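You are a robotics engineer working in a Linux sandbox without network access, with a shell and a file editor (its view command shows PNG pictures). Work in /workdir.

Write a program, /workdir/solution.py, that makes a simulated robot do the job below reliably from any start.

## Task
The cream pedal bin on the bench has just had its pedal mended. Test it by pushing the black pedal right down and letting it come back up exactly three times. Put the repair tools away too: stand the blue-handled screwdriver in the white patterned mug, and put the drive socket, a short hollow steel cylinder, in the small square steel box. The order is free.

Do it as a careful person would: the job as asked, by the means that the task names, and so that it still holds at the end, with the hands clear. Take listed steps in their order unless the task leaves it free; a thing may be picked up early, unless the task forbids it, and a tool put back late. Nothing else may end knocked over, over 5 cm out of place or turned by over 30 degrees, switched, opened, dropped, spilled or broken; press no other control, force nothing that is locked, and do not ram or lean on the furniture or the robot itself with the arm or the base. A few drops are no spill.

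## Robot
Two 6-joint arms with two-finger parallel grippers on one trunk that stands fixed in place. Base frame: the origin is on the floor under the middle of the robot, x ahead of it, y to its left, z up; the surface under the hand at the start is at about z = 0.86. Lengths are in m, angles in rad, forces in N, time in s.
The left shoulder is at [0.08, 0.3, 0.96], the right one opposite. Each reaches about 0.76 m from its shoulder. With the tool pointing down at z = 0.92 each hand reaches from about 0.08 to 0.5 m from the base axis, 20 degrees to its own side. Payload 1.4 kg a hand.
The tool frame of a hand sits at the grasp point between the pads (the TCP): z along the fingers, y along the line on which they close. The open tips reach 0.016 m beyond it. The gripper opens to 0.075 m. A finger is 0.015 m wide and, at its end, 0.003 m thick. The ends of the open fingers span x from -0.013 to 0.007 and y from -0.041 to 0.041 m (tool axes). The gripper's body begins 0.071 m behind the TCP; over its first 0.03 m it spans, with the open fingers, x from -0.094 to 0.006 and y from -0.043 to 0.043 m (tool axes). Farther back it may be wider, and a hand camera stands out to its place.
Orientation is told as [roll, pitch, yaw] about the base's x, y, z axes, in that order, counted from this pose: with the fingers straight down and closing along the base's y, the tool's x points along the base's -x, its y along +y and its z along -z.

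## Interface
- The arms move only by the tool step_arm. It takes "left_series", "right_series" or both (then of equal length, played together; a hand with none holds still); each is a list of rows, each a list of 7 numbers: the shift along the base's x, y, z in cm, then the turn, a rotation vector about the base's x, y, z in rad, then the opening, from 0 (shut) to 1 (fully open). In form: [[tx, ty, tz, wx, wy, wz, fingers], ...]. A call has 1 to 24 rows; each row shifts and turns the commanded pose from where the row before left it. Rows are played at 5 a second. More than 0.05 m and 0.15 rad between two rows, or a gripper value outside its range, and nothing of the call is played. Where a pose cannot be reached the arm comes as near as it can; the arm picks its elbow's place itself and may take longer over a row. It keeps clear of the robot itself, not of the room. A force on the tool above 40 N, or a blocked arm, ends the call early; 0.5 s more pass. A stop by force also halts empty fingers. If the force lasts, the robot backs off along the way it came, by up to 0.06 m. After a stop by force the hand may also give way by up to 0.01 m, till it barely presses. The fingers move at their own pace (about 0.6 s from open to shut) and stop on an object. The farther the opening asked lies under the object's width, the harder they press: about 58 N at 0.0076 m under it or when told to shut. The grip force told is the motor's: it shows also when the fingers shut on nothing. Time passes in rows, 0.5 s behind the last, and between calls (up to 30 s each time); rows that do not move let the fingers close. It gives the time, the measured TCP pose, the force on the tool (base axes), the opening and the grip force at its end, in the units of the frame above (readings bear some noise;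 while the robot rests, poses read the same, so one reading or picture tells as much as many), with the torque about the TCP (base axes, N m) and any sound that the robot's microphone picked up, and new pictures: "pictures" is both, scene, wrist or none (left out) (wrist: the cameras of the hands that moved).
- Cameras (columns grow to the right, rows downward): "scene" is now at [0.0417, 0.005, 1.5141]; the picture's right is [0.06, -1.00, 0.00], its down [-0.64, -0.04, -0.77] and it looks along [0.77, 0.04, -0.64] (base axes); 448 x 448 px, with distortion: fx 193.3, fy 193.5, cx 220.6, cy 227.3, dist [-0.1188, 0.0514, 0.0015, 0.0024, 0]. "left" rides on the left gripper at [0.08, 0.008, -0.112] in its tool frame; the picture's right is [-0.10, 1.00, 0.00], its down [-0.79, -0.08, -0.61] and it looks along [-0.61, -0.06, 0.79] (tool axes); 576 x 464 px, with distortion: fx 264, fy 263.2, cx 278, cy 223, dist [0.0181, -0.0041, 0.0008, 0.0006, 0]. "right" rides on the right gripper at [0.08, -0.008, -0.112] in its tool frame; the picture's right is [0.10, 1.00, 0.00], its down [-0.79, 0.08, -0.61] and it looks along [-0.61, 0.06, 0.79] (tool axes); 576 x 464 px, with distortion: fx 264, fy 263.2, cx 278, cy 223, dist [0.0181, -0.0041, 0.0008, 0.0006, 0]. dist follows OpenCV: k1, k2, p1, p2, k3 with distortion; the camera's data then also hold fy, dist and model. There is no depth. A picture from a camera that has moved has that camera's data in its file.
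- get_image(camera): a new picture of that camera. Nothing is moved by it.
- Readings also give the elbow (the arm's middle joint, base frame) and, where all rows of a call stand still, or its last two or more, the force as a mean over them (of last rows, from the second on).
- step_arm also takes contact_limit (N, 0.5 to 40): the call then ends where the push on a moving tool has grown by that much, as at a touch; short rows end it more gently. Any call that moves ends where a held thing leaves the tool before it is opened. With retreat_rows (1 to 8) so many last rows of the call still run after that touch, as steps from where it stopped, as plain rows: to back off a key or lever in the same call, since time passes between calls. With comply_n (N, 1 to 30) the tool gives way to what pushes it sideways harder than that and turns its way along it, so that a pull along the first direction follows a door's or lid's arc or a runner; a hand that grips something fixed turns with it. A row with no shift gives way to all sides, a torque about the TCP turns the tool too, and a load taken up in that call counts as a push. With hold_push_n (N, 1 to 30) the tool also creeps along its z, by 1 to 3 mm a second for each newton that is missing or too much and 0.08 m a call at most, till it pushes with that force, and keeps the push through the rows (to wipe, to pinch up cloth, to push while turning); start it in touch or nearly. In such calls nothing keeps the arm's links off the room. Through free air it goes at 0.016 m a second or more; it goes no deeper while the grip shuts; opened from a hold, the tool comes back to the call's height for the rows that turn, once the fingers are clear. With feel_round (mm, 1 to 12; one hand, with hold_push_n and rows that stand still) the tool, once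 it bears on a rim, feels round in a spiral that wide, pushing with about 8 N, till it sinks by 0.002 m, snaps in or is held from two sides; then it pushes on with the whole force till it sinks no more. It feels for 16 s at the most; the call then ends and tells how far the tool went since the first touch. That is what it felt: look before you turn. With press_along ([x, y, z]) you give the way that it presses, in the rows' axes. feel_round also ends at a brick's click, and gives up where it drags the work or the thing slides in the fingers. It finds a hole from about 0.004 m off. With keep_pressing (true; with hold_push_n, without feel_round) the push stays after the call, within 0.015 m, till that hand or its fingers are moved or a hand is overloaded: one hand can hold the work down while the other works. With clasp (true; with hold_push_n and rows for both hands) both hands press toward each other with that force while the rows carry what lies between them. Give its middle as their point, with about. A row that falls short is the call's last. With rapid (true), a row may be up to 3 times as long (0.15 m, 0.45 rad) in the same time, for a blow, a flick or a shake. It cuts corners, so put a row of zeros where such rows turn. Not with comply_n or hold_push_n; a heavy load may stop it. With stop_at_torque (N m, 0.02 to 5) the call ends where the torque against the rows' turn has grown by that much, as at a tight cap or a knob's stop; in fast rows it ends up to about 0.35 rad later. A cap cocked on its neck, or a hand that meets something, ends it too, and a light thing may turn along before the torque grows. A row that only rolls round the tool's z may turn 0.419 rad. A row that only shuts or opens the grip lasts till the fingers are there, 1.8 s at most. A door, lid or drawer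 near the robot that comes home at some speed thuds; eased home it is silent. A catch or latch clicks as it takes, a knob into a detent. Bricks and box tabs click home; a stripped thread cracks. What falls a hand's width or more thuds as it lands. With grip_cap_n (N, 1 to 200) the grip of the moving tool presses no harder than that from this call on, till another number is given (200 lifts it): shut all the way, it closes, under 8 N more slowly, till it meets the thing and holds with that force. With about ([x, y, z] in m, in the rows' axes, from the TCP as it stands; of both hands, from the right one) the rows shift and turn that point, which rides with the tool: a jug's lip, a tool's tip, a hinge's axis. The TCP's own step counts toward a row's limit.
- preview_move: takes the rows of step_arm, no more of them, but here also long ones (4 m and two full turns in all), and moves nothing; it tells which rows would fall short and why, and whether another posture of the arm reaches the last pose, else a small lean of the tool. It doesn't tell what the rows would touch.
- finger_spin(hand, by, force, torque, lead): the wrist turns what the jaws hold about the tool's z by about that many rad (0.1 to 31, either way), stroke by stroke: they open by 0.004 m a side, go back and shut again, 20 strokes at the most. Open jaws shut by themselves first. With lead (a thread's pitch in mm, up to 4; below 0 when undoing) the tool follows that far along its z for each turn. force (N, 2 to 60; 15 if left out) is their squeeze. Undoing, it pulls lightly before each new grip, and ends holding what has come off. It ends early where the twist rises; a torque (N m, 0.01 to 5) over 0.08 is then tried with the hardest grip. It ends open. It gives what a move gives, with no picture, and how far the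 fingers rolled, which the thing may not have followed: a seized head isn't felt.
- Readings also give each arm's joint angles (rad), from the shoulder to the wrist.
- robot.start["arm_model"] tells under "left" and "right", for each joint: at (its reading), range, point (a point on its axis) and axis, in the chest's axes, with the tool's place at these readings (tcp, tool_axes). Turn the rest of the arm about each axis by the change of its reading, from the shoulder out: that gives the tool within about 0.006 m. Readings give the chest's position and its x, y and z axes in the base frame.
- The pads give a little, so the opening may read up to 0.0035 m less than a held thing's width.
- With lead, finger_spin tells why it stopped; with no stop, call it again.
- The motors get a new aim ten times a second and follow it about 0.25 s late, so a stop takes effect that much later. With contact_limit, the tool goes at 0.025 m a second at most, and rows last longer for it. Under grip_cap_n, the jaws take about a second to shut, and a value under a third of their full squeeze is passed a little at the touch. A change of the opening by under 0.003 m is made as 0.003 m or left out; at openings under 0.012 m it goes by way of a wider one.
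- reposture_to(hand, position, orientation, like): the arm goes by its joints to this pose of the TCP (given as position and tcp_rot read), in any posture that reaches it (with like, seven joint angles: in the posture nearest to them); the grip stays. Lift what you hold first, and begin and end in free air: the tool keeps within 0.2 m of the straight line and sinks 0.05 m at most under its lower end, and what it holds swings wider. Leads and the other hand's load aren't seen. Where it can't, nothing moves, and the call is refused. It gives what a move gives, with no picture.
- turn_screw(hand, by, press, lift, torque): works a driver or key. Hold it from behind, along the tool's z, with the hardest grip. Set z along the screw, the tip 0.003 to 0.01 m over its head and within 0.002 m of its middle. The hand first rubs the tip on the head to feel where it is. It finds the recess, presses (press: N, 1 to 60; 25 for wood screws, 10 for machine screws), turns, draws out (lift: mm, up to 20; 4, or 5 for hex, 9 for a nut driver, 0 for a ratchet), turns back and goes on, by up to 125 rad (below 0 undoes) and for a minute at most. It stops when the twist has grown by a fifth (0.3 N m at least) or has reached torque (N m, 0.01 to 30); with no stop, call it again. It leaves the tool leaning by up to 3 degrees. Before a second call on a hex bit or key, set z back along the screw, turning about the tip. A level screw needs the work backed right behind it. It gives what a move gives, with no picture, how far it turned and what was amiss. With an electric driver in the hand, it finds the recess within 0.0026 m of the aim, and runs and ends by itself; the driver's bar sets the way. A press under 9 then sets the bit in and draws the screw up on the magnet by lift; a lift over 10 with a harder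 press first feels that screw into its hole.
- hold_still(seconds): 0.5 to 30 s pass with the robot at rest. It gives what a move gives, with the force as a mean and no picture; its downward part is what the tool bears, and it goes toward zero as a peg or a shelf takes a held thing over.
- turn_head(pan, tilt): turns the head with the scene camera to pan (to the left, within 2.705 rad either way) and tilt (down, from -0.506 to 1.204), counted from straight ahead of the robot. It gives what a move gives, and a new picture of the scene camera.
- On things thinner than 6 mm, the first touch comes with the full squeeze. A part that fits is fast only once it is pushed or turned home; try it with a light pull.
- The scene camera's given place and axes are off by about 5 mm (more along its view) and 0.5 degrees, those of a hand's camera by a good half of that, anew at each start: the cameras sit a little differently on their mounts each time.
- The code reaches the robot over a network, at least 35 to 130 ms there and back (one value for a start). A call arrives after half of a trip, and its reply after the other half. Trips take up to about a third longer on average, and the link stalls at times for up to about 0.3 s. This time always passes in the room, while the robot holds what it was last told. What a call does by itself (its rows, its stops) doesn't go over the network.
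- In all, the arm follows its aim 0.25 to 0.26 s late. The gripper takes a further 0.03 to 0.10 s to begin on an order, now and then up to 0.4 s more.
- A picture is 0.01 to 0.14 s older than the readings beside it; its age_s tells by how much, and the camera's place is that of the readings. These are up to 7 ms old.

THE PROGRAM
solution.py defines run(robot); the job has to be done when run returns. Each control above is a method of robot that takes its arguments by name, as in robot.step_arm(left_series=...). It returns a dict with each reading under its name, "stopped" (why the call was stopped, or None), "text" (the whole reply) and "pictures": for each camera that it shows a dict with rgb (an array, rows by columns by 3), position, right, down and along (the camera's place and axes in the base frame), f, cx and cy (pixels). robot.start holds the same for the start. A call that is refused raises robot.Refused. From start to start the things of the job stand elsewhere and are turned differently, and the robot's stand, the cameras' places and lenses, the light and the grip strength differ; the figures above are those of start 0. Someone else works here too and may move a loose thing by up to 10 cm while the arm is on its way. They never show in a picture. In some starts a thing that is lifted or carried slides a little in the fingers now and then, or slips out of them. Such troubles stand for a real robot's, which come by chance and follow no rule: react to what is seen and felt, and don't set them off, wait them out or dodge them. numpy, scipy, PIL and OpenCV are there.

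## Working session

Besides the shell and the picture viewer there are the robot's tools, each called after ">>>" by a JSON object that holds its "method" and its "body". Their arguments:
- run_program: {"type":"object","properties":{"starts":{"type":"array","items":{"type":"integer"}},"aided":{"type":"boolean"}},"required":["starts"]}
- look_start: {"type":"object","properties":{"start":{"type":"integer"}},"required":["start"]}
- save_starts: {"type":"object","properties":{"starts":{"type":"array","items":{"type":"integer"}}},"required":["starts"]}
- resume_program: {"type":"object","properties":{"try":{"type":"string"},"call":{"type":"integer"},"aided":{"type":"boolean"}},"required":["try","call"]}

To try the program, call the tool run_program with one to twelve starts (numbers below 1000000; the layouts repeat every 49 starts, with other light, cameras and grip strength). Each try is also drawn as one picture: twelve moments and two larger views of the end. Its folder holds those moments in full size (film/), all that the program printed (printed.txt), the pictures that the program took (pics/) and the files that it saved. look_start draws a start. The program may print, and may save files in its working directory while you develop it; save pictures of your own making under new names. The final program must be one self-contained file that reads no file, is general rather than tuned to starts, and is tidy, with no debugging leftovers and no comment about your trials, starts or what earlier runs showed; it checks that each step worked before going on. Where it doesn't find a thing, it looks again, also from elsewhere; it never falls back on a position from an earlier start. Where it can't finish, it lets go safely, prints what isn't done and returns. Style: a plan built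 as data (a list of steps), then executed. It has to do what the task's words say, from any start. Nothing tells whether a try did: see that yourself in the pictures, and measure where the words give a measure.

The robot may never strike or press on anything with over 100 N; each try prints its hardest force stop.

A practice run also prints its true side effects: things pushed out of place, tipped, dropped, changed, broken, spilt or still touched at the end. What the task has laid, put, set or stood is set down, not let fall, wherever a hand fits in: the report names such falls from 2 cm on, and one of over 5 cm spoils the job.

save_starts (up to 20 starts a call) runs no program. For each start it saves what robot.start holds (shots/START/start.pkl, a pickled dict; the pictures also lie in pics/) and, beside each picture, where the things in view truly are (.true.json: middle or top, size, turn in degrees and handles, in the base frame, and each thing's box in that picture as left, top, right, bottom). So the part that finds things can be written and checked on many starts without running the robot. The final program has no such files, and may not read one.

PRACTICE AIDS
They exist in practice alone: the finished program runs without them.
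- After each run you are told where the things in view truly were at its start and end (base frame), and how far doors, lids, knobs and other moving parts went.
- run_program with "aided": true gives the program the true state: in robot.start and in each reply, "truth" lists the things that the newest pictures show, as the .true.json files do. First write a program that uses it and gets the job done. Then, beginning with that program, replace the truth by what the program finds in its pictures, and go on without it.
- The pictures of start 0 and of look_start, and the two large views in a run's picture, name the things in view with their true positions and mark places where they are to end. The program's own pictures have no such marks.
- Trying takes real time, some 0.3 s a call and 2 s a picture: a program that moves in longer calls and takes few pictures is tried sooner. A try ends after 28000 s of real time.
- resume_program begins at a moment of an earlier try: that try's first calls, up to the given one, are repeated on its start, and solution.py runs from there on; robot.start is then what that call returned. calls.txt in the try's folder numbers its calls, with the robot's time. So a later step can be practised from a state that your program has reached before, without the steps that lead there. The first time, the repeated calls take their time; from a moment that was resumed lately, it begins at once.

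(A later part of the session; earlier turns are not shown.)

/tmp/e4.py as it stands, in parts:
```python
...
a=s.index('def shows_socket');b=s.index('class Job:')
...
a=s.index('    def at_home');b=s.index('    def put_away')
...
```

```bash
cd /workdir; sed -n 870,1400p solution.py
```

```text
    light, seen = view.sample(view.tones, spots)[..., 0], view.sample(view.seen, spots) > 0.9
    ended = ((light > -0.17) & seen).sum(1) < 0.5 * seen.sum(1)
    return forths[np.argmax(ended)] if ended.any() else forths[-1]


# ---------------------------------------------------------------- the job

THINGS = ["pedal", "mug", "screwdriver", "box", "socket"]
HEAD_TILT = 0.85
NEAR = 0.04

# A tool in a hand: how it lies in the tool frame, and the hand's pose when it took it.
Hold = namedtuple("Hold", "name thing position orientation")


def levelled(axis):
    return Z if abs(axis[2]) > 0.7 else level(heading(axis))


def thing_of(name, fit):
    """The thing that a fit shows. The mug goes by its rim."""
    offset = MUG_HEIGHT * (fit.orientation[:, 2] - Z) if name == "mug" else 0.0
    return Thing(fit.position + offset, levelled(fit.orientation @ fit.shape.axis))


def sticks_out(view, mouth):
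    """Whether the screwdriver's handle shows over the mouth of the mug."""
    return view.share("blue", view.window(mouth + 0.025 * Z, 0.05)) > 0.02


def shows_socket(view, box):
    """Whether the socket shows in the box, standing or lying. It brings strong edges to the floor, which has
    none but its thin stamped rings."""
    floor = block(*[np.linspace(-0.026, 0.026, 53)] * 2, BOX_FLOOR).reshape(53, 53, 3)
    eye = (view.origin - box.position) @ box.orientation
    over_wall = np.abs(floor + (eye - floor) * 0.022 / eye[2])[..., :2].max(-1) < 0.028
    floor = box.position + floor @ box.orientation.T
    light = cv2.morphologyEx(view.sample(view.tones, floor)[..., 0], cv2.MORPH_CLOSE, np.ones((4, 4)))
    slopes = np.hypot(*np.gradient(light))[over_wall & (view.sample(view.seen, floor) > 0.9)]
    return len(slopes) > 500 and slopes.mean() > 0.038


class Job:
    def __init__(self, robot):
        self.body = Body(robot)
        self.arms = self.body.arms
        self.pan = self.body.state["head pan, tilt"][0]
        self.parks = {arm: np.array([-abs(arm.azimuth(arm.aim[0])) - 1.05, 0.05, 1.65, 1.1, np.pi / 2, 0])
                      for arm in self.arms}
        self.things, self.lost, self.edge = {}, set(THINGS), None
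        self.refuted = {name: [] for name in THINGS}  # places where a close look has not shown the thing
        self.holds, self.stowed, self.presses = {}, set(), 0
        self.released = set()  # tools that have left the fingers and may be in their homes
        self.upset = False  # whether a thing may have fallen over

    def place(self, name, thing):
        """Remember a thing, at the height at which it must really rest."""
        self.things[name] = Thing(np.r_[thing.position[:2], TABLE + REST[name]], levelled(thing.axis))
        self.lost.discard(name)

    def taken(self):
        return self.stowed | {hold.name for hold in self.holds.values()}

    def posts(self):
        """The obstacles to travel round. They count larger than they are, since a soft arm sags and trails."""
        posts = posts_of(self.things, self.taken())
        if "screwdriver" in self.released:
            posts.append(Post(*self.things["mug"].position[:2], 0.055, TABLE + 0.175))
        return [post._replace(radius=1.12 * post.radius, top=post.top + 0.015) for post in posts]

    # ---- looking

    def picture(self, camera):
        return self.body.call("get_image", camera=camera)["pictures"][camera]

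    def head_view(self, swerve=0.0):
        if norm(np.subtract(self.body.state["head pan, tilt"], [self.pan + swerve, HEAD_TILT])) > 0.03:
            self.body.call("turn_head", pan=self.pan + swerve, tilt=HEAD_TILT)
        hidden = [part for arm in self.arms for part in arm_outline(arm)]
        return View(self.picture("scene"), 0.55 * level(self.pan) + TABLE * Z, 0.35, hidden)

    def hand_view(self, arm, name, point):
        """A hand's picture in which to seek a thing. The mug's pattern must not pass for the socket."""
        hidden = hand_outline(arm) + load_outline(arm)
        if name == "socket" and "mug" not in self.lost:
            hidden.append(self.things["mug"].position + np.vstack([circle(0.034, 12), circle(0.043, 12, MUG_HEIGHT)]))
        return View(self.picture(arm.name), point, 0.1, hidden)

    def locate(self, view, name):
        """Place a thing anew from a head picture, near its last place if it is there. A hidden one keeps its place."""
        areas = [(0.55 * level(self.pan) + (TABLE + REST[name]) * Z, 0.6)]
        if name not in self.lost:
            position, axis = self.things[name]
            if view.sample(view.seen, position + SHAPES[name][0].edges[:, 0] @ turn(Z, heading(axis)).T).mean() < 0.9:
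                return
            areas.insert(0, (position, 0.13))
        self.lost.add(name)
        for around, reach in areas:
            for fit in view.fits(SHAPES[name][:1], FROM_HEAD, around, reach):
                if all(norm(fit.position - wrong) > 0.025 for wrong in self.refuted[name]):
                    self.place(name, thing_of(name, fit))
                    return

    def glance(self, swerve=0.0):
        view = self.head_view(swerve)
        self.locate(view, "pedal")
        if "pedal" in self.things:
            self.edge = self.edge or front_edge(view, self.things["pedal"])
            view.hide(off_limits(self.things["pedal"], self.edge))
            for name in THINGS[1:]:
                if name not in self.taken():
                    self.locate(view, name)

    def lookouts(self, name):
        """Poses from which the hands' cameras see the bench, high over all that may stand there but the bin."""
        pedal = self.things["pedal"]
        posts = self.posts() + [Post(*pedal.position[:2], 0.7, TABLE + MUG_HEIGHT)]
        points = pedal.position + 0.07 * pedal.axis + np.outer(np.linspace(-0.3, 0.3, 5), np.cross(Z, pedal.axis))
        points[:, 2] = TABLE + REST[name]
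        for point in sorted(points, key=lambda point: norm(point - self.things.get(name, pedal).position)):
            lookout = best_of(choose_view(arm, point, posts, 0.25, 1.0) for arm in self.holds or self.arms)
            if np.isfinite(lookout.cost):
                yield lookout, point, posts

    def find(self, name):
        """Place a thing anew: with the head; if need be with the arms out of its way and turned to either side;
        or else with the hands."""
        for swerve in (0.0, 0.0, 0.45, -0.45):
            self.glance(swerve)
            if name not in self.lost:
                return
            self.park()
        for (_, arm, position, orientation), point, posts in self.lookouts(name) if "pedal" in self.things else ():
            self.park(keep=arm)
            arm.travel(position, orientation, posts)
            view = self.hand_view(arm, name, point)
            view.hide(off_limits(self.things["pedal"], self.edge) if name != "pedal" else [])
            for fit in view.fits(SHAPES[name], FROM_HAND, point, 0.28)[:1]:
                self.place(name, thing_of(name, fit))
                self.refuted[name].clear()
                return
            self.glance()
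            if name not in self.lost:
                return
        raise Trouble(f"the {name} is not to be found")

    def survey(self):
        self.glance()
        for name in THINGS:
            if name in self.lost:
                self.find(name)

    def spot(self, view, name, before=None, style=FROM_HAND):
        """Find a thing in a hand's picture: where it was just seen, or else around its known place.
        If it is not there, it counts as lost."""
        fits = [fit for fit in [view.refine(before, FOLLOWING)] if fit.score > 0.3 * before.score] if before else []
        if not fits or fits[0].score < 0.6 * before.score:
            hint = thing_of(name, before) if before else self.things[name]
            fits = view.fits(SHAPES[name][:3 if self.upset else 1], style, hint.position, 0.13, hint) or fits
        if not fits:
            self.lost.add(name)
            self.refuted[name].append(self.things[name].position)
            return None
        self.place(name, thing_of(name, fits[0]))
        return fits[0]

    # ---- moving

    def raise_hands(self):
        """Lift both hands from where they start, and swing them out of the head's view."""
        for arm in self.arms:
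            arm.get_in_step()
        self.body.play({arm: arm.straight(arm.aim[0] + 0.08 * Z, step=0.045) for arm in self.arms})
        self.body.play({arm: arm.swing([self.parks[arm]]) for arm in self.arms})

    def parked(self, arm):
        return norm(arm.aim[0] - arm.forward(self.parks[arm])[0]) < 0.03

    def park(self, keep=None):
        for arm in self.arms:
            if arm is not keep and not self.parked(arm):
                arm.travel(*arm.forward(self.parks[arm])[:2], self.posts())

    def close_in(self, name, choice):
        """Come near a pose that was planned for a thing, looking at the thing from two distances.
        Gives the thing as the hand sees it and the pose that goes with that; None if the plan no longer fits."""
        _, arm, position, orientation = choice
        planned, fit = self.things[name], None
        self.park(keep=arm)
        for distance in (HOVER, NEAR):
            camera = position + orientation @ HAND_CAMERA - planned.position
            while unit(camera + distance * way_out(orientation))[2] < 0.33 and distance < HOVER:
                distance += 0.01
            if fit:
                arm.glide(position + distance * way_out(orientation), orientation)
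            else:
                arm.travel(position + distance * way_out(orientation), orientation, self.posts())
            fit = self.spot(self.hand_view(arm, name, planned.position), name, fit)
            if not fit:
                break
            seen = thing_of(name, fit)
            spin = heading(turn(Z, -heading(planned.axis)) @ seen.axis)
            spin = {"screwdriver": spin, "socket": np.arctan(np.tan(spin))}.get(name, 0.0)
            position = seen.position + turn(Z, spin) @ (choice.position - planned.position)
            orientation = turn(Z, spin) @ choice.orientation
            moved = norm((seen.position - planned.position)[:2]) > 0.03 or abs(spin) > 0.25
            if moved or standing(seen) != standing(planned) or arm.inverse(position, orientation)[1] < 0:
                break
        else:
            return seen, position, orientation
        arm.move(arm.aim[0] + (HOVER - distance) * way_out(orientation))
        return None

    def approach(self, name, choose):
        """Plan a pose at a thing and come near it; plan anew whenever the thing turns out to be elsewhere."""
        for count in range(5):
            if count == 0 or name in self.lost:
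                self.find(name)
            choice = choose()
            if not np.isfinite(choice.cost):
                raise Trouble(f"no hand can work at the {name}")
            found = self.close_in(name, choice)
            if found:
                return choice.arm, *found
        raise Trouble(f"the {name} is not seen at any one place")

    # ---- the tools

    def pick_up(self, name, detour):
        """Grasp a tool and lift it. Gives the arm, and whether the tool can go straight home from that grasp."""
        plans = []

        def choose():
            plans.append(choose_grasp(self.arms, name, self.things, detour))
            plans[-1][0].arm.grip = WORK_OPENING / FULL_OPENING
            return plans[-1][0]

        arm, seen, position, orientation = self.approach(name, choose)
        arm.glide(position + 0.014 * Z, orientation, step=0.012)
        arm.settle(position, across=Z)
        if arm.lower(position, -Z, 0.02, 0.02):
            # What lies higher than it looked also lies nearer to the camera.
            higher = arm.lowest_tip + REST[name] - seen.position[2]
            shift = higher * (Z + orientation @ unit(HAND_CAMERA) * [1, 1, 0])
            seen = seen._replace(position=seen.position + shift)
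            if name == "socket":
                arm.move(arm.aim[0] + 0.008 * Z)
                arm.settle(position + shift, across=Z)
        hold = in_hand(seen, *arm.pose)
        arm.set_grip(0.0)
        if arm.opening >= 0.034:  # a finger has caught on the edge of the bench
            arm.move(arm.aim[0] + 0.025 * Z, step=0.005)
        if not EMPTY < arm.opening < 0.034:
            arm.set_grip(WORK_OPENING)
            raise Trouble(f"the fingers did not get the {name}")
        # The closing fingers centre the tool, and square up the long one.
        hold = Thing(hold.position * [1, 0, 1], hold.axis if name == "socket" else unit(hold.axis * [1, 0, 1]))
        self.holds[arm], arm.load = Hold(name, hold, position, orientation), spheres_of(name, hold)
        self.released.discard(name)
        arm.move(arm.aim[0] + 0.05 * Z, step=0.015)
        return arm, plans[-1][1]

    def let_go(self, arm, opening):
        name, hold, _, _ = self.holds.pop(arm)
        position, orientation = arm.pose
        self.place(name, Thing(position + orientation @ hold.position, orientation @ hold.axis))
        self.released.add(name)
        arm.load = NO_LOAD
        arm.set_grip(opening)

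    def empty_hands(self):
        """Set what is held on a handy part of the bench, or else back where it was taken."""
        for arm, (name, hold, position, orientation) in list(self.holds.items()):
            goal = choose_relay(self.arms, arm, name, hold, orientation, self.things, self.edge)
            if np.isfinite(goal.cost):
                position, orientation = goal.position, goal.orientation
            self.park(keep=arm)
            arm.travel(position + 0.04 * Z, orientation, self.posts())
            if not arm.lower(position, -Z, 0.035, 0.035):
                raise Trouble(f"the {name} does not meet the bench")
            self.let_go(arm, WORK_OPENING)
            self.released.discard(name)
            arm.move(arm.aim[0] + HOVER * way_out(orientation), step=0.02)

    def put_in_box(self, arm):
        _, hold, _, upright = self.holds[arm]
        _, _, position, orientation = self.approach("box", lambda: into_box(arm, hold, upright, self.things))
        short = position - orientation[:, 2] * [0.014, 0.014, 0]  # the wrist gives outward on the way down
        arm.glide(short + 0.032 * Z, orientation)
        arm.settle(short, across=Z)
        if not arm.lower(position, -Z, 0.016, 0.025):
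            raise Trouble("the socket does not meet the floor of the box")
        self.let_go(arm, 0.037)
        arm.move(arm.aim[0] + 0.035 * Z, step=0.012)
        arm.glide(position + HOVER * way_out(orientation), orientation)
        view = self.hand_view(arm, "box", position)
        box = self.spot(view, "box")
        if not (box and shows_socket(view, box)):
            raise Trouble("the socket is not seen in the box")

    def way_into_mug(self, arm):
        goal = into_mug(arm, self.holds[arm].thing, None, self.things)
        if not np.isfinite(goal.cost):
            raise Trouble("the screwdriver cannot be stood in the mug from this grasp")
        return goal

    def sight_mug(self, arm):
        """Look at the mug past the screwdriver until two looks agree. Gives its height, and the last view."""
        before = None
        for count, steepness in enumerate((0.85, 0.6, 0.85, 0.6, 1.0, 0.7)):
            if count == 0 or "mug" in self.lost:
                self.find("mug")
                self.park(keep=arm)
            mug, goal = self.things["mug"], self.way_into_mug(arm)
            lookout = choose_view(arm, mug.position + 0.07 * Z, self.posts(), 0.2, steepness,
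                                  goal._replace(position=goal.position + 0.12 * Z))
            if np.isfinite(lookout.cost):
                arm.travel(lookout.position, lookout.orientation, self.posts())
                view = self.hand_view(arm, "mug", mug.position)
                fit = self.spot(view, "mug", style=AT_A_STRETCH)
                if not fit:
                    continue
                seen = thing_of("mug", fit)
                if before is not None and norm(seen.position - before) < 0.018:
                    self.place("mug", Thing((seen.position + before) / 2, Z))
                    return (seen.position + before)[2] / 2, view
                before = seen.position
        raise Trouble("the mug is not seen at any one place")

    def stand_in_mug(self, arm):
        height, view = self.sight_mug(arm)
        goal, hold = self.way_into_mug(arm), self.holds[arm].thing
        position, down = goal.position + (height - TABLE) * Z, goal.orientation @ hold.axis
        mouth = self.things["mug"].position + MUG_HEIGHT * Z
        arm.travel(position - 0.15 * down, goal.orientation, self.posts() + [Post(*mouth[:2], 0.06, height + 0.115)])
        arm.glide(position - 0.12 * down, goal.orientation)
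        arm.settle(position, across=down)
        if not arm.lower(position, down, 0.022, 0.03):
            raise Trouble("the screwdriver does not meet the floor of the mug")
        collar = hold.position + np.outer(np.linspace(0.045, 0.055, 5), hold.axis)
        collar = collar + block(0, [-0.004, 0, 0.004], 0)[:, None]
        bare = View(self.picture(arm.name), mouth, 0, [], view.wood).share("blue", arm.pose[0] + collar @ arm.pose[1].T)
        if bare > 0.5:
            raise Trouble("the screwdriver has gone down in front of the mug")
        self.let_go(arm, 0.06)
        arm.move(arm.aim[0] - 0.07 * goal.orientation[:, 2] + 0.02 * Z, step=0.015)
        if not sticks_out(View(self.picture(arm.name), mouth, 0, [], view.wood), mouth):
            self.park()
            if not sticks_out(self.head_view(heading(mouth) - self.pan), mouth):
                raise Trouble("the screwdriver is not seen in the mug")

    def at_home(self, name):
        """Have a good look whether a tool is in its home. The screwdriver has to show there from two sides."""
        home = HOME_OF[name]
        self.find(home)
        height, distance, steepness = {"box": (0.0, 0.17, 1.2), "mug": (MUG_HEIGHT, 0.2, 0.6)}[home]
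        point = self.things[home].position + height * Z
        lookout = best_of(choose_view(arm, point, self.posts(), distance, steepness) for arm in self.arms)
        if not np.isfinite(lookout.cost):
            return False
        self.park(keep=lookout.arm)
        lookout.arm.travel(lookout.position, lookout.orientation, self.posts())
        view = self.hand_view(lookout.arm, home, point)
        self.park()
        if home == "box":
            return any(shows_socket(view, box) for box in view.fits(SHAPES[home], FROM_HAND, point, 0.13)[:1])
        return sticks_out(view, point) and sticks_out(self.head_view(heading(point) - self.pan), point)

    def put_away(self, name):
        """Bring a tool home. It is set down and taken anew if it cannot get there as it is held."""
        if name in self.released and self.at_home(name):
            self.stowed.add(name)
            return
        if HOME_OF[name] in self.lost:
            self.find(HOME_OF[name])
        for detour in (4, 9, 20):
            arm, direct = self.pick_up(name, detour)
            hold = self.holds[arm]
            if direct and np.isfinite(INTO[name](arm, hold.thing, hold.orientation, self.things).cost):
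                {"socket": self.put_in_box, "screwdriver": self.stand_in_mug}[name](arm)
                self.stowed.add(name)
                return
            self.empty_hands()
        raise Trouble(f"no hand can bring the {name} to the {HOME_OF[name]}")

    # ---- the pedal

    def lid_open(self):
        """Whether the head sees the bin's dark mouth in place of its lid."""
        view, pedal = self.head_view(), self.things["pedal"]
        mouth = pedal.position - BIN_SETBACK * pedal.axis + circle(0.05, 12, 0.29)
        light = np.median(view.sample(view.tones, mouth)[..., 0])
        return light < -0.2

    def push_down(self, arm, top):
        """Feel for the pedal, and push until it clicks at the bottom; if need be harder, without letting go.
        A click counts as a press even if the push is cut short. Gives the pose of the first touch."""
        self.body.sounds = ""
        try:
            if not arm.lower(top - 0.004 * Z, -Z, 0.025, 0.025):
                raise Trouble("the fingers do not meet the pedal")
            position, orientation = arm.pose
            for effort in (1.0, 1.1, 1.18):
                sunk = (position - arm.pose[0] + (orientation - arm.pose[1]) @ FINGERTIP)[2]
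                arm.bear_down(max(PEDAL_TRAVEL + 0.005 - sunk, 0.008), effort)
                if "click" in self.body.sounds:
                    return position, orientation
            raise Trouble("the pedal does not go right down")
        finally:
            self.presses += "click" in self.body.sounds

    def press_pedal(self, number):
        def choose():
            choice = choose_press(self.arms, self.things)
            choice.arm.grip = 0.0
            return choice

        while self.presses < number:
            arm, _, position, orientation = self.approach("pedal", choose)
            arm.glide(position + 0.012 * Z, orientation, step=0.012)
            arm.settle(position, across=Z)
            touch = self.push_down(arm, position)
            arm.play(arm.swing([arm.inverse(touch[0] + 0.004 * Z, touch[1])[0]], 0.015))
            arm.glide(position + NEAR * way_out(orientation), orientation)
        if self.lid_open():
            raise Trouble("the pedal has not come back up: the lid is still open")

    # ---- running the plan

    def recover(self):
        """After a trouble: note what has left the fingers, back away from the bench and clear the view."""
        self.upset = True
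        self.body.call("hold_still", seconds=1.5)
        for arm in self.arms:
            position, orientation = arm.aim
            away = 0.07 * way_out(orientation)
            if arm in self.holds and arm.opening < EMPTY:
                self.let_go(arm, 0.0)
            elif arm in self.holds:
                lowest = min(position + arm.load[:, :3] @ orientation.T, key=lambda point: point[2])
                in_mug = "mug" in self.things and norm((lowest - self.things["mug"].position)[:2]) < 0.08
                away = max(TABLE + (MUG_HEIGHT + 0.07 if in_mug else 0.09) - lowest[2], 0) * Z
            while norm(away) > 0.02 and arm.inverse(position + away, orientation)[1] < 0:
                away *= 0.8
            if not self.parked(arm):
                arm.move(position + away, step=0.02)
            arm.get_in_step()
        self.park(keep=next(iter(self.holds), None))

    def attempt(self, step):
        for _ in range(step.tries):
            try:
                self.empty_hands()
                step.action(self, *step.arguments)
                return True
            except Trouble as trouble:
                print(f"{step.words}: {trouble}")
            try:
                self.recover()
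            except Trouble as trouble:
                print(f"backing away: {trouble}")
        return False


# A step that only prepares is no part of the job itself: later steps look for whatever it has missed.
Step = namedtuple("Step", "words action arguments tries prepares", defaults=[False])

PLAN = [
    Step("clear the view", Job.raise_hands, (), 1, prepares=True),
    Step("find the things", Job.survey, (), 1, prepares=True),
    Step("put the socket in the box", Job.put_away, ("socket",), 5),
    Step("first press of the pedal", Job.press_pedal, (1,), 3),
    Step("second press of the pedal", Job.press_pedal, (2,), 3),
    Step("third press of the pedal", Job.press_pedal, (3,), 3),
    Step("stand the screwdriver in the mug", Job.put_away, ("screwdriver",), 5),
    Step("take the hands away", Job.park, (), 3),
]


def run(robot):
    job = Job(robot)
    undone = [step.words for step in PLAN if not job.attempt(step) and not step.prepares]
    print("Not done: " + "; ".join(undone) if undone else "All done.")
```

```bash
cd /workdir; awk 'length>120{print FILENAME": "FNR": "length}' solution.py; grep -nE 'note\(|NOTES|# dev|pickle|open\(|truth|debug' solution.py; python - <<'E'
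import ast,re,collections
s=open('solution.py').read();t=ast.parse(s)
names=set()
for n in ast.walk(t):
    if isinstance(n,(ast.FunctionDef,ast.ClassDef)): names.add(n.name)
for n in t.body:
    if isinstance(n,ast.Assign):
        for x in ast.walk(n.targets[0]):
            if isinstance(x,ast.Name): names.add(x.id)
for n in sorted(names):
    if len(re.findall(r'\b'+n+r'\b',s))<2: print('unused',n)
# unused locals
for f in ast.walk(t):
    if isinstance(f,ast.FunctionDef):
        st={x.id for x in ast.walk(f) if isinstance(x,ast.Name) and isinstance(x.ctx,ast.Store)}|{a.arg for a in f.args.args}
        ld={x.id for x in ast.walk(f) if isinstance(x,ast.Name) and isinstance(x.ctx,ast.Load)}
        u=st-ld-{'_','self'}
        if u: print(f.name,u)
print('triple blank', len(re.findall(r'\n\n\n\n',s)), 'indented double blank', len(re.findall(r'\n\n\n +\S',s)))
E
sed -n 612,634p solution.py; python -c "
import random
random.seed(5)
used=set()
L=[26,27,33,44,19,28]
out=[]
ls=list(range(49));random.shuffle(ls)
for l in ls:
    out.append(49*random.randrange(100,20000)+l)
print(out);print(ls)"
```

```text
1257:    def lid_open(self):
1294:        if self.lid_open():
triple blank 0 indented double blank 0


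ROUND, LYING, UPTURNED = circle(1.0, 28), turn(Y, np.pi / 2), turn(Y, np.pi)
SOCKET_PROFILE = [(-0.015, 0.0129), (-0.015, 0.013), (0.015, 0.0135), (0.015, 0.0134)]
HANDLE_PROFILE = [(-0.038, 0.0059), (-0.038, 0.006), (-0.027, 0.0137), (0.022, 0.0137), (0.043, 0.0088),
                  (0.057, 0.0116), (0.062, 0.003), (0.1, 0.003)]
BOX_PROFILE = [(0, 0.0508), (0, 0.0509), (0.025, 0.0509), (0.025, 0.0508)]
MUG_PROFILE = [(0.001, 0.0339), (0.001, 0.034), (0.03, 0.036), (0.103, 0.043), (0.103, 0.0429)]
PEDAL_PROFILE = [(-0.01, 0.96), (-0.01, 0.97), (-0.007, 1.01), (-0.003, 1.01), (0, 0.95), (0, 0.9)]
BIN_PROFILE = [(-0.021, 0.1189), (-0.021, 0.119), (0.1, 0.119)]
SOCKET = [solid(ROUND, SOCKET_PROFILE, 0.002), marking(circle(0.0132, 28, -0.0075), ROUND),
          marking(circle(0.0084, 56, 0.015), Z), marking(circle(0.009, 56, -0.015), -Z)]
ROUND_SOCKET = [("bench", 0.7, circle(0.022, 10, 0.008)), ("bench", 0.3, circle(0.036, 10, -0.005))]

# For each thing, the ways in which it can rest, the usual one first; and the height of its origin over the bench.
SHAPES = {
    "socket": [Shape(*joined(*SOCKET), [("black", 1.0, circle(0.004, 5, 0.015)), *ROUND_SOCKET], Z, 1, 0.004, 0.33),
               Shape(*joined(*SOCKET, orientation=UPTURNED), [("dull", 1.0, circle(0.005, 5, 0.015)), *ROUND_SOCKET],
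                     Z, 1, 0.004, 0.44),
               Shape(*joined(*SOCKET, orientation=LYING),
                     [("dull", 1.0, block([-0.011, 0, 0.011], [-0.008, 0, 0.008], 0)),
                      ("bench", 1.0, circle(0.031, 14))], X, 12, 0.005, 0.3, [(0.0, np.pi)])],
    "screwdriver": [Shape(*joined(solid(ROUND, HANDLE_PROFILE, 0.005), orientation=LYING),
[620204, 484628, 39503, 584852, 671083, 271388, 238868, 428502, 109513, 537764, 488747, 973283, 946042, 10321, 961848, 547463, 110904, 502564, 575470, 496340, 776801, 511905, 301571, 777544, 763659, 287684, 96391, 416219, 41633, 579167, 654003, 33942, 886465, 677400, 592891, 609198, 933767, 19460, 731972, 79922, 295387, 320440, 196001, 400020, 747046, 557860, 827779, 574541, 847396]
[11, 18, 9, 37, 28, 26, 42, 46, 47, 38, 21, 45, 48, 31, 27, 35, 17, 20, 14, 19, 4, 2, 25, 12, 43, 5, 8, 13, 32, 36, 0, 34, 6, 24, 40, 30, 23, 7, 10, 3, 15, 29, 1, 33, 41, 44, 22, 16, 39]
```

>>> {"method": "run_program", "body": {"starts": [620204,484628,39503,584852,671083,271388,238868,428502,109513,537764,488747,973283]}}

```text
start 620204: the program ran to its end; ended at 194 s after 147 calls; force stops 0; side effects: none; picture: runs/047_start620204/film.png
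truly, at the start (base frame, m): pedal middle [0.6, 0.014, 0.899], turned to -0.0 degrees (shut 0.0, open 6.0); 70 mm blue screwdriver middle [0.457, 0.154, 0.873], turned -11.0 degrees; site mug top [0.716, 0.327, 0.866], turned -58.0 degrees; 19 mm drive socket middle [0.434, -0.036, 0.875], turned -180.0 degrees; steel back box top [0.462, -0.159, 0.863], turned -101.0 degrees; steel back box middle [0.462, -0.159, 0.872], turned -101.0 degrees; voltage pen middle [0.661, -0.324, 0.87], turned 85.0 degrees; patterned mug middle [0.726, 0.311, 0.913], turned -58.0 degrees
truly, at the end (base frame, m): pedal middle [0.6, 0.014, 0.899], turned to -0.0 degrees (shut 0.0, open 6.0); 70 mm blue screwdriver middle [0.728, 0.321, 0.944], turned 122.0 degrees; site mug top [0.716, 0.327, 0.866], turned -58.0 degrees; 19 mm drive socket middle [0.473, -0.164, 0.879], turned 177.0 degrees; steel back box top [0.465, -0.161, 0.863], turned -101.0 degrees; stud finder middle [0.51, 0.57, 0.874], turned -80.0 degrees; extractor nozzle middle [0.451, 0.877, 0.889], turned 1.0 degrees
truly, parts that move: pedal turns from 0 (shut) to 6 (open) degrees: -0 at the start, -0 to 6.5 on the way, -0 at the end; pedal bin lid turns from 0 (shut) to 94 (open) degrees: -0 at the start, -0 to 22.8 on the way, -0 at the end; stud finder switch turns from 0 (shut) to 40 (open) degrees: -0 at the start, -0 to -0 on the way, -0 at the end; wall screw slides from 0 (shut) to 20 (open) mm: 0 at the start, 0 to 0 on the way, 0 at the end
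All done.

start 484628: the program ran to its end; ended at 210 s after 149 calls; force stops 0; side effects: none; picture: runs/047_start484628/film.png
truly, at the start (base frame, m): pedal middle [0.645, 0.0, 0.899], turned to -0.0 degrees (shut 0.0, open 6.0); 70 mm blue screwdriver middle [0.497, 0.085, 0.873], turned 164.0 degrees; site mug top [0.58, 0.261, 0.866], turned 0.0 degrees; 19 mm drive socket middle [0.451, -0.211, 0.875], turned 80.0 degrees; steel back box top [0.544, -0.27, 0.863], turned -83.0 degrees; steel back box middle [0.544, -0.27, 0.872], turned -83.0 degrees; patterned mug middle [0.599, 0.261, 0.913], turned 0.0 degrees; voltage pen middle [0.706, -0.338, 0.87], turned 85.0 degrees
truly, at the end (base frame, m): pedal middle [0.645, 0.0, 0.899], turned to -0.0 degrees (shut 0.0, open 6.0); 70 mm blue screwdriver middle [0.592, 0.26, 0.943], turned -179.0 degrees; 19 mm drive socket middle [0.541, -0.271, 0.879], turned 42.0 degrees; steel back box top [0.544, -0.27, 0.863], turned -83.0 degrees; stud finder switch middle [0.458, 0.62, 0.893], turned to -0.0 degrees (shut 0.0, open 40.0); stud finder middle [0.46, 0.62, 0.874], turned -80.0 degrees
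truly, parts that move: pedal turns from 0 (shut) to 6 (open) degrees: -0 at the start, -0 to 6.5 on the way, -0 at the end; stud finder switch turns from 0 (shut) to 40 (open) degrees: -0 at the start, -0 to -0 on the way, -0 at the end; voltage pen switch turns from 0 (shut) to 40 (open) degrees: -0 at the start, -0 to -0 on the way, -0 at the end; pedal bin lid turns from 0 (shut) to 94 (open) degrees: -0 at the start, -0 to 34.5 on the way, -0 at the end; wall screw slides from 0 (shut) to 20 (open) mm: 0 at the start, 0 to 0 on the way, 0 at the end
All done.

start 39503: the program ran to its end; ended at 166 s after 119 calls; force stops 0; side effects: none; picture: runs/047_start39503/film.png
truly, at the start (base frame, m): pedal middle [0.6, -0.042, 0.899], turned to -0.0 degrees (shut 0.0, open 6.0); 70 mm blue screwdriver middle [0.422, 0.263, 0.873], turned 105.0 degrees; site mug top [0.638, 0.29, 0.866], turned -20.0 degrees; 19 mm drive socket middle [0.422, -0.104, 0.875], turned 17.0 degrees; steel back box top [0.539, -0.221, 0.863], turned -135.0 degrees; steel back box middle [0.539, -0.221, 0.872], turned -135.0 degrees; voltage pen middle [0.661, -0.38, 0.87], turned 85.0 degrees; voltage pen switch middle [0.656, -0.433, 0.884], turned to -0.0 degrees (shut 0.0, open 40.0); patterned mug middle [0.656, 0.284, 0.913], turned -20.0 degrees; pedal bin middle [0.75, -0.042, 1.032], turned -90.0 degrees
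truly, at the end (base frame, m): pedal middle [0.6, -0.042, 0.899], turned to -0.0 degrees (shut 0.0, open 6.0); 70 mm blue screwdriver middle [0.625, 0.288, 0.943], turned 27.0 degrees; 19 mm drive socket middle [0.544, -0.219, 0.879], turned -14.0 degrees; steel back box top [0.54, -0.22, 0.863], turned -134.0 degrees; stud finder middle [0.51, 0.62, 0.874], turned -80.0 degrees; extractor nozzle middle [0.451, 0.927, 0.889], turned 1.0 degrees
truly, parts that move: pedal turns from 0 (shut) to 6 (open) degrees: -0 at the start, -0 to 6.5 on the way, -0 at the end; voltage pen switch turns from 0 (shut) to 40 (open) degrees: -0 at the start, -0 to -0 on the way, -0 at the end; pedal bin lid turns from 0 (shut) to 94 (open) degrees: -0 at the start, -0 to 21 on the way, -0 at the end; stud finder switch turns from 0 (shut) to 40 (open) degrees: -0 at the start, -0 to -0 on the way, -0 at the end; wall screw slides from 0 (shut) to 20 (open) mm: 0 at the start, 0 to 0 on the way, 0 at the end
All done.

start 584852: the program ran to its end; ended at 162 s after 121 calls; force stops 0; side effects: none; picture: runs/047_start584852/film.png
truly, at the start (base frame, m): pedal middle [0.688, -0.15, 0.899], turned to -0.0 degrees (shut 0.0, open 6.0); 70 mm blue screwdriver middle [0.458, 0.079, 0.873], turned -114.0 degrees; site mug top [0.769, 0.226, 0.866], turned 3.0 degrees; 19 mm drive socket middle [0.506, -0.294, 0.875], turned -132.0 degrees; steel back box top [0.623, -0.307, 0.863], turned -5.0 degrees; stud finder switch middle [0.508, 0.47, 0.893], turned to -0.0 degrees (shut 0.0, open 40.0); stud finder middle [0.51, 0.47, 0.874], turned -80.0 degrees; steel back box middle [0.623, -0.307, 0.872], turned -5.0 degrees; patterned mug middle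 [0.788, 0.227, 0.913], turned 3.0 degrees; voltage pen middle [0.749, -0.488, 0.87], turned 85.0 degrees; voltage pen switch middle [0.744, -0.541, 0.884], turned to -0.0 degrees (shut 0.0, open 40.0)
truly, at the end (base frame, m): pedal middle [0.688, -0.15, 0.899], turned to -0.0 degrees (shut 0.0, open 6.0); 70 mm blue screwdriver middle [0.754, 0.227, 0.951], turned 120.0 degrees; site mug top [0.769, 0.226, 0.866], turned 3.0 degrees; 19 mm drive socket middle [0.62, -0.309, 0.879], turned -133.0 degrees; steel back box top [0.626, -0.306, 0.863], turned -5.0 degrees; extractor nozzle middle [0.451, 0.777, 0.889], turned 1.0 degrees; stud finder middle [0.51, 0.47, 0.874], turned -80.0 degrees; laser stand crank middle [0.578, 0.77, 1.023], turned to -0.0 degrees (shut 0.0, open 1080.0)
truly, parts that move: pedal turns from 0 (shut) to 6 (open) degrees: -0 at the start, -0 to 6.5 on the way, -0 at the end; stud finder switch turns from 0 (shut) to 40 (open) degrees: -0 at the start, -0 to -0 on the way, -0 at the end; voltage pen switch turns from 0 (shut) to 40 (open) degrees: -0 at the start, -0 to -0 on the way, -0 at the end; laser stand crank turns from 0 (shut) to 1080 (open) degrees: -0 at the start, -0 to -0 on the way, -0 at the end; pedal bin lid turns from 0 (shut) to 94 (open) degrees: -0 at the start, -0 to 33.9 on the way, -0 at the end; wall screw slides from 0 (shut) to 20 (open) mm: 0 at the start, 0 to 0 on the way, 0 at the end
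All done.

start 671083: the program ran to its end; ended at 190 s after 139 calls; force stops 0; side effects: none; picture: runs/047_start671083/film.png
truly, at the start (base frame, m): pedal middle [0.635, -0.05, 0.899], turned to -0.0 degrees (shut 0.0, open 6.0); 70 mm blue screwdriver middle [0.469, 0.124, 0.873], turned -178.0 degrees; 19 mm drive socket middle [0.62, -0.149, 0.875], turned -35.0 degrees; steel back box top [0.536, -0.268, 0.863], turned 165.0 degrees; steel back box middle [0.536, -0.268, 0.872], turned 165.0 degrees; patterned mug middle [0.514, 0.262, 0.913], turned 169.0 degrees; stud finder middle [0.46, 0.57, 0.874], turned -80.0 degrees; voltage pen middle [0.696, -0.388, 0.87], turned 85.0 degrees
truly, at the end (base frame, m): pedal middle [0.635, -0.05, 0.899], turned to -0.0 degrees (shut 0.0, open 6.0); 70 mm blue screwdriver middle [0.532, 0.246, 0.943], turned 73.0 degrees; 19 mm drive socket middle [0.544, -0.264, 0.879], turned -43.0 degrees; steel back box top [0.535, -0.265, 0.863], turned 166.0 degrees; stud finder middle [0.46, 0.57, 0.874], turned -80.0 degrees; patterned mug middle [0.514, 0.262, 0.913], turned 169.0 degrees
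truly, parts that move: pedal turns from 0 (shut) to 6 (open) degrees: -0 at the start, -0 to 6.5 on the way, -0 at the end; pedal bin lid turns from 0 (shut) to 94 (open) degrees: -0 at the start, -0 to 22.1 on the way, -0 at the end; voltage pen switch turns from 0 (shut) to 40 (open) degrees: -0 at the start, -0 to -0 on the way, -0 at the end; stud finder switch turns from 0 (shut) to 40 (open) degrees: -0 at the start, -0 to -0 on the way, -0 at the end
All done.

start 271388: the program ran to its end; ended at 153 s after 116 calls; force stops 0; side effects: none; picture: runs/047_start271388/film.png
truly, at the start (base frame, m): pedal middle [0.449, 0.47, 0.899], turned to -0.0 degrees (shut 0.0, open 6.0); 70 mm blue screwdriver middle [0.233, 0.498, 0.873], turned -150.0 degrees; site mug top [0.295, 0.769, 0.866], turned -51.0 degrees; 19 mm drive socket middle [0.484, 0.337, 0.875], turned 130.0 degrees; steel back box top [0.525, 0.15, 0.863], turned 51.0 degrees; patterned mug middle [0.307, 0.754, 0.913], turned -51.0 degrees; stud finder middle [-0.007, 0.799, 0.874], turned -35.0 degrees; pedal bin middle [0.555, 0.576, 1.032], turned -45.0 degrees
truly, at the end (base frame, m): pedal middle [0.449, 0.47, 0.899], turned to -0.0 degrees (shut 0.0, open 6.0); 70 mm blue screwdriver middle [0.29, 0.757, 0.943], turned 90.0 degrees; site mug top [0.295, 0.769, 0.866], turned -51.0 degrees; 19 mm drive socket middle [0.521, 0.148, 0.879], turned 119.0 degrees; steel back box top [0.525, 0.15, 0.863], turned 51.0 degrees
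truly, parts that move: pedal turns from 0 (shut) to 6 (open) degrees: -0 at the start, -0 to 6.5 on the way, -0 at the end; pedal bin lid turns from 0 (shut) to 94 (open) degrees: -0 at the start, -0 to 39 on the way, -0 at the end; voltage pen switch turns from 0 (shut) to 40 (open) degrees: -0 at the start, -0 to -0 on the way, -0 at the end; wall screw slides from 0 (shut) to 20 (open) mm: 0 at the start, 0 to 0 on the way, 0 at the end
All done.

start 238868: the program ran to its end; ended at 167 s after 118 calls; force stops 0; side effects: none; picture: runs/047_start238868/film.png
truly, at the start (base frame, m): pedal middle [0.622, -0.1, 0.899], turned to -0.0 degrees (shut 0.0, open 6.0); 70 mm blue screwdriver middle [0.489, 0.228, 0.873], turned 66.0 degrees; site mug top [0.715, 0.248, 0.866], turned 178.0 degrees; 19 mm drive socket middle [0.534, -0.164, 0.875], turned 110.0 degrees; steel back box middle [0.521, -0.357, 0.872], turned -118.0 degrees; stud finder middle [0.46, 0.52, 0.874], turned -80.0 degrees; patterned mug middle [0.696, 0.249, 0.913], turned 178.0 degrees; voltage pen middle [0.683, -0.438, 0.87], turned 85.0 degrees; voltage pen switch middle [0.678, -0.491, 0.884], turned to -0.0 degrees (shut 0.0, open 40.0); pedal bin middle [0.772, -0.1, 1.032], turned -90.0 degrees
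truly, at the end (base frame, m): pedal middle [0.622, -0.1, 0.899], turned to -0.0 degrees (shut 0.0, open 6.0); 70 mm blue screwdriver middle [0.723, 0.239, 0.943], turned 130.0 degrees; site mug top [0.715, 0.248, 0.866], turned 178.0 degrees; 19 mm drive socket middle [0.519, -0.361, 0.879], turned 102.0 degrees; steel back box top [0.521, -0.357, 0.863], turned -118.0 degrees; stud finder middle [0.46, 0.52, 0.874], turned -80.0 degrees; extractor nozzle middle [0.401, 0.827, 0.889], turned 1.0 degrees; steel back box middle [0.521, -0.357, 0.872], turned -118.0 degrees; line laser middle [0.58, 0.82, 0.97], turned -90.0 degrees
truly, parts that move: pedal turns from 0 (shut) to 6 (open) degrees: -0 at the start, -0 to 6.5 on the way, -0 at the end; voltage pen switch turns from 0 (shut) to 40 (open) degrees: -0 at the start, -0 to -0 on the way, -0 at the end; pedal bin lid turns from 0 (shut) to 94 (open) degrees: -0 at the start, -0 to 22.6 on the way, -0 at the end; wall screw slides from 0 (shut) to 20 (open) mm: 0 at the start, 0 to 0 on the way, 0 at the end
All done.

start 428502: the program ran to its end; ended at 173 s after 123 calls; force stops 0; side effects: none; picture: runs/047_start428502/film.png
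truly, at the start (base frame, m): pedal middle [0.55, 0.092, 0.899], turned to -0.0 degrees (shut 0.0, open 6.0); 70 mm blue screwdriver middle [0.45, 0.291, 0.873], turned -77.0 degrees; site mug top [0.539, 0.449, 0.866], turned 9.0 degrees; 19 mm drive socket middle [0.501, 0.07, 0.875], turned 53.0 degrees; steel back box top [0.463, -0.194, 0.863], turned 93.0 degrees; steel back box middle [0.463, -0.194, 0.872], turned 93.0 degrees; patterned mug middle [0.557, 0.452, 0.913], turned 9.0 degrees; voltage pen middle [0.611, -0.246, 0.87], turned 85.0 degrees; pedal bin middle [0.7, 0.092, 1.032], turned -90.0 degrees
truly, at the end (base frame, m): pedal middle [0.55, 0.092, 0.899], turned to -0.0 degrees (shut 0.0, open 6.0); 70 mm blue screwdriver middle [0.55, 0.455, 0.943], turned -161.0 degrees; site mug top [0.539, 0.449, 0.866], turned 9.0 degrees; 19 mm drive socket middle [0.471, -0.194, 0.879], turned 61.0 degrees; steel back box top [0.467, -0.194, 0.863], turned 93.0 degrees; stud finder middle [0.46, 0.57, 0.874], turned -80.0 degrees; patterned mug middle [0.557, 0.452, 0.913], turned 9.0 degrees; extractor nozzle middle [0.401, 0.877, 0.889], turned 1.0 degrees; laser stand crank middle [0.528, 0.87, 1.023], turned to -0.0 degrees (shut 0.0, open 1080.0)
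truly, parts that move: pedal turns from 0 (shut) to 6 (open) degrees: -0 at the start, -0 to 6.5 on the way, -0 at the end; laser stand crank turns from 0 (shut) to 1080 (open) degrees: -0 at the start, -0 to -0 on the way, -0 at the end; pedal bin lid turns from 0 (shut) to 94 (open) degrees: -0 at the start, -0 to 29.2 on the way, -0 at the end; voltage pen switch turns from 0 (shut) to 40 (open) degrees: -0 at the start, -0 to -0 on the way, -0 at the end; stud finder switch turns from 0 (shut) to 40 (open) degrees: -0 at the start, -0 to -0 on the way, -0 at the end; laser head slides from 0 (shut) to 60 (open) mm: -0 at the start, -0 to -0 on the way, -0 at the end
All done.

start 109513: the program ran to its end; ended at 160 s after 119 calls; force stops 0; side effects: none; picture: runs/047_start109513/film.png
truly, at the start (base frame, m): pedal middle [0.6, 0.098, 0.899], turned to -0.0 degrees (shut 0.0, open 6.0); 70 mm blue screwdriver middle [0.523, 0.29, 0.873], turned -79.0 degrees; 19 mm drive socket middle [0.551, -0.012, 0.875], turned -147.0 degrees; steel back box top [0.497, -0.204, 0.863], turned 86.0 degrees; steel back box middle [0.497, -0.204, 0.872], turned 86.0 degrees; voltage pen middle [0.661, -0.24, 0.87], turned 85.0 degrees; patterned mug middle [0.696, 0.354, 0.913], turned -134.0 degrees; pedal bin middle [0.75, 0.098, 1.032], turned -90.0 degrees
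truly, at the end (base frame, m): pedal middle [0.6, 0.098, 0.899], turned to -0.0 degrees (shut 0.0, open 6.0); 70 mm blue screwdriver middle [0.718, 0.358, 0.943], turned 151.0 degrees; site mug top [0.709, 0.367, 0.866], turned -134.0 degrees; 19 mm drive socket middle [0.503, -0.2, 0.879], turned -163.0 degrees; steel back box top [0.498, -0.204, 0.863], turned 86.0 degrees; stud finder middle [0.51, 0.62, 0.874], turned -80.0 degrees; extractor nozzle middle [0.451, 0.927, 0.889], turned 1.0 degrees
truly, parts that move: pedal turns from 0 (shut) to 6 (open) degrees: -0 at the start, -0 to 6.5 on the way, -0 at the end; pedal bin lid turns from 0 (shut) to 94 (open) degrees: -0 at the start, -0 to 17.7 on the way, -0 at the end; stud finder switch turns from 0 (shut) to 40 (open) degrees: -0 at the start, -0 to -0 on the way, -0 at the end; voltage pen switch turns from 0 (shut) to 40 (open) degrees: -0 at the start, -0 to -0 on the way, -0 at the end; wall screw slides from 0 (shut) to 20 (open) mm: 0 at the start, 0 to 0 on the way, 0 at the end
All done.

start 537764: the program ran to its end; ended at 155 s after 113 calls; force stops 0; side effects: none; picture: runs/047_start537764/film.png
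truly, at the start (base frame, m): pedal middle [0.612, -0.05, 0.899], turned to -0.0 degrees (shut 0.0, open 6.0); 70 mm blue screwdriver middle [0.478, 0.243, 0.873], turned -83.0 degrees; site mug top [0.736, 0.225, 0.866], turned -27.0 degrees; 19 mm drive socket middle [0.376, -0.129, 0.875], turned 148.0 degrees; steel back box top [0.481, -0.289, 0.863], turned 32.0 degrees; steel back box middle [0.481, -0.289, 0.872], turned 32.0 degrees; stud finder middle [0.46, 0.57, 0.874], turned -80.0 degrees; voltage pen middle [0.673, -0.388, 0.87], turned 85.0 degrees; patterned mug middle [0.753, 0.216, 0.913], turned -27.0 degrees; pedal bin middle [0.762, -0.05, 1.032], turned -90.0 degrees
truly, at the end (base frame, m): pedal middle [0.612, -0.05, 0.899], turned to -0.0 degrees (shut 0.0, open 6.0); 70 mm blue screwdriver middle [0.744, 0.228, 0.951], turned -61.0 degrees; site mug top [0.736, 0.225, 0.866], turned -27.0 degrees; 19 mm drive socket middle [0.486, -0.292, 0.879], turned 114.0 degrees; steel back box top [0.481, -0.29, 0.863], turned 32.0 degrees; stud finder middle [0.46, 0.57, 0.874], turned -80.0 degrees; extractor nozzle middle [0.401, 0.877, 0.889], turned 1.0 degrees; steel back box middle [0.481, -0.29, 0.872], turned 32.0 degrees
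truly, parts that move: pedal turns from 0 (shut) to 6 (open) degrees: -0 at the start, -0 to 6.5 on the way, -0 at the end; stud finder switch turns from 0 (shut) to 40 (open) degrees: -0 at the start, -0 to -0 on the way, -0 at the end; laser stand crank turns from 0 (shut) to 1080 (open) degrees: -0 at the start, -0 to -0 on the way, -0 at the end; voltage pen switch turns from 0 (shut) to 40 (open) degrees: -0 at the start, -0 to -0 on the way, -0 at the end; pedal bin lid turns from 0 (shut) to 94 (open) degrees: -0 at the start, -0 to 34.4 on the way, -0 at the end; wall screw slides from 0 (shut) to 20 (open) mm: 0 at the start, 0 to 0 on the way, 0 at the end
All done.

start 488747: the program ran to its end; ended at 159 s after 118 calls; force stops 0; side effects: none; picture: runs/047_start488747/film.png
truly, at the start (base frame, m): pedal middle [0.609, 0.05, 0.899], turned to -0.0 degrees (shut 0.0, open 6.0); 70 mm blue screwdriver middle [0.453, 0.251, 0.873], turned 48.0 degrees; site mug top [0.763, 0.344, 0.866], turned -159.0 degrees; 19 mm drive socket middle [0.549, -0.184, 0.875], turned 104.0 degrees; steel back box top [0.49, -0.285, 0.863], turned -169.0 degrees; steel back box middle [0.49, -0.285, 0.872], turned -169.0 degrees; voltage pen middle [0.67, -0.288, 0.87], turned 85.0 degrees; patterned mug middle [0.746, 0.337, 0.913], turned -159.0 degrees; pedal bin middle [0.759, 0.05, 1.032], turned -90.0 degrees
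truly, at the end (base frame, m): pedal middle [0.609, 0.05, 0.899], turned to -0.0 degrees (shut 0.0, open 6.0); 70 mm blue screwdriver middle [0.749, 0.345, 0.943], turned -30.0 degrees; site mug top [0.763, 0.344, 0.866], turned -159.0 degrees; 19 mm drive socket middle [0.488, -0.284, 0.879], turned 52.0 degrees; steel back box top [0.49, -0.285, 0.863], turned -169.0 degrees; stud finder middle [0.41, 0.67, 0.874], turned -80.0 degrees; steel back box middle [0.49, -0.285, 0.872], turned -169.0 degrees
truly, parts that move: pedal turns from 0 (shut) to 6 (open) degrees: -0 at the start, -0 to 6.5 on the way, -0 at the end; pedal bin lid turns from 0 (shut) to 94 (open) degrees: -0 at the start, -0 to 19 on the way, -0 at the end; voltage pen switch turns from 0 (shut) to 40 (open) degrees: -0 at the start, -0 to -0 on the way, -0 at the end; wall screw slides from 0 (shut) to 20 (open) mm: 0 at the start, 0 to 0 on the way, 0 at the end
All done.

start 973283: the program ran to its end; ended at 168 s after 120 calls; force stops 0; side effects: none; picture: runs/047_start973283/film.png
truly, at the start (base frame, m): pedal middle [0.62, 0.05, 0.899], turned to -0.0 degrees (shut 0.0, open 6.0); 70 mm blue screwdriver middle [0.476, 0.224, 0.873], turned 64.0 degrees; site mug top [0.735, 0.28, 0.866], turned 137.0 degrees; 19 mm drive socket middle [0.484, -0.097, 0.875], turned -92.0 degrees; steel back box top [0.585, -0.306, 0.863], turned -12.0 degrees; steel back box middle [0.585, -0.306, 0.872], turned -12.0 degrees; voltage pen middle [0.681, -0.288, 0.87], turned 85.0 degrees; patterned mug middle [0.721, 0.293, 0.913], turned 137.0 degrees; pedal bin middle [0.77, 0.05, 1.032], turned -90.0 degrees
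truly, at the end (base frame, m): pedal middle [0.62, 0.05, 0.899], turned to -0.0 degrees (shut 0.0, open 6.0); 70 mm blue screwdriver middle [0.732, 0.284, 0.951], turned 171.0 degrees; site mug top [0.735, 0.28, 0.866], turned 137.0 degrees; 19 mm drive socket middle [0.583, -0.313, 0.879], turned -103.0 degrees; steel back box top [0.585, -0.307, 0.863], turned -11.0 degrees; stud finder middle [0.41, 0.67, 0.874], turned -80.0 degrees
truly, parts that move: pedal turns from 0 (shut) to 6 (open) degrees: -0 at the start, -0 to 6.5 on the way, -0 at the end; pedal bin lid turns from 0 (shut) to 94 (open) degrees: -0 at the start, -0 to 23.3 on the way, -0 at the end; voltage pen switch turns from 0 (shut) to 40 (open) degrees: -0 at the start, -0 to -0 on the way, -0 at the end; wall screw slides from 0 (shut) to 20 (open) mm: 0 at the start, 0 to 0 on the way, 0 at the end
All done.
```

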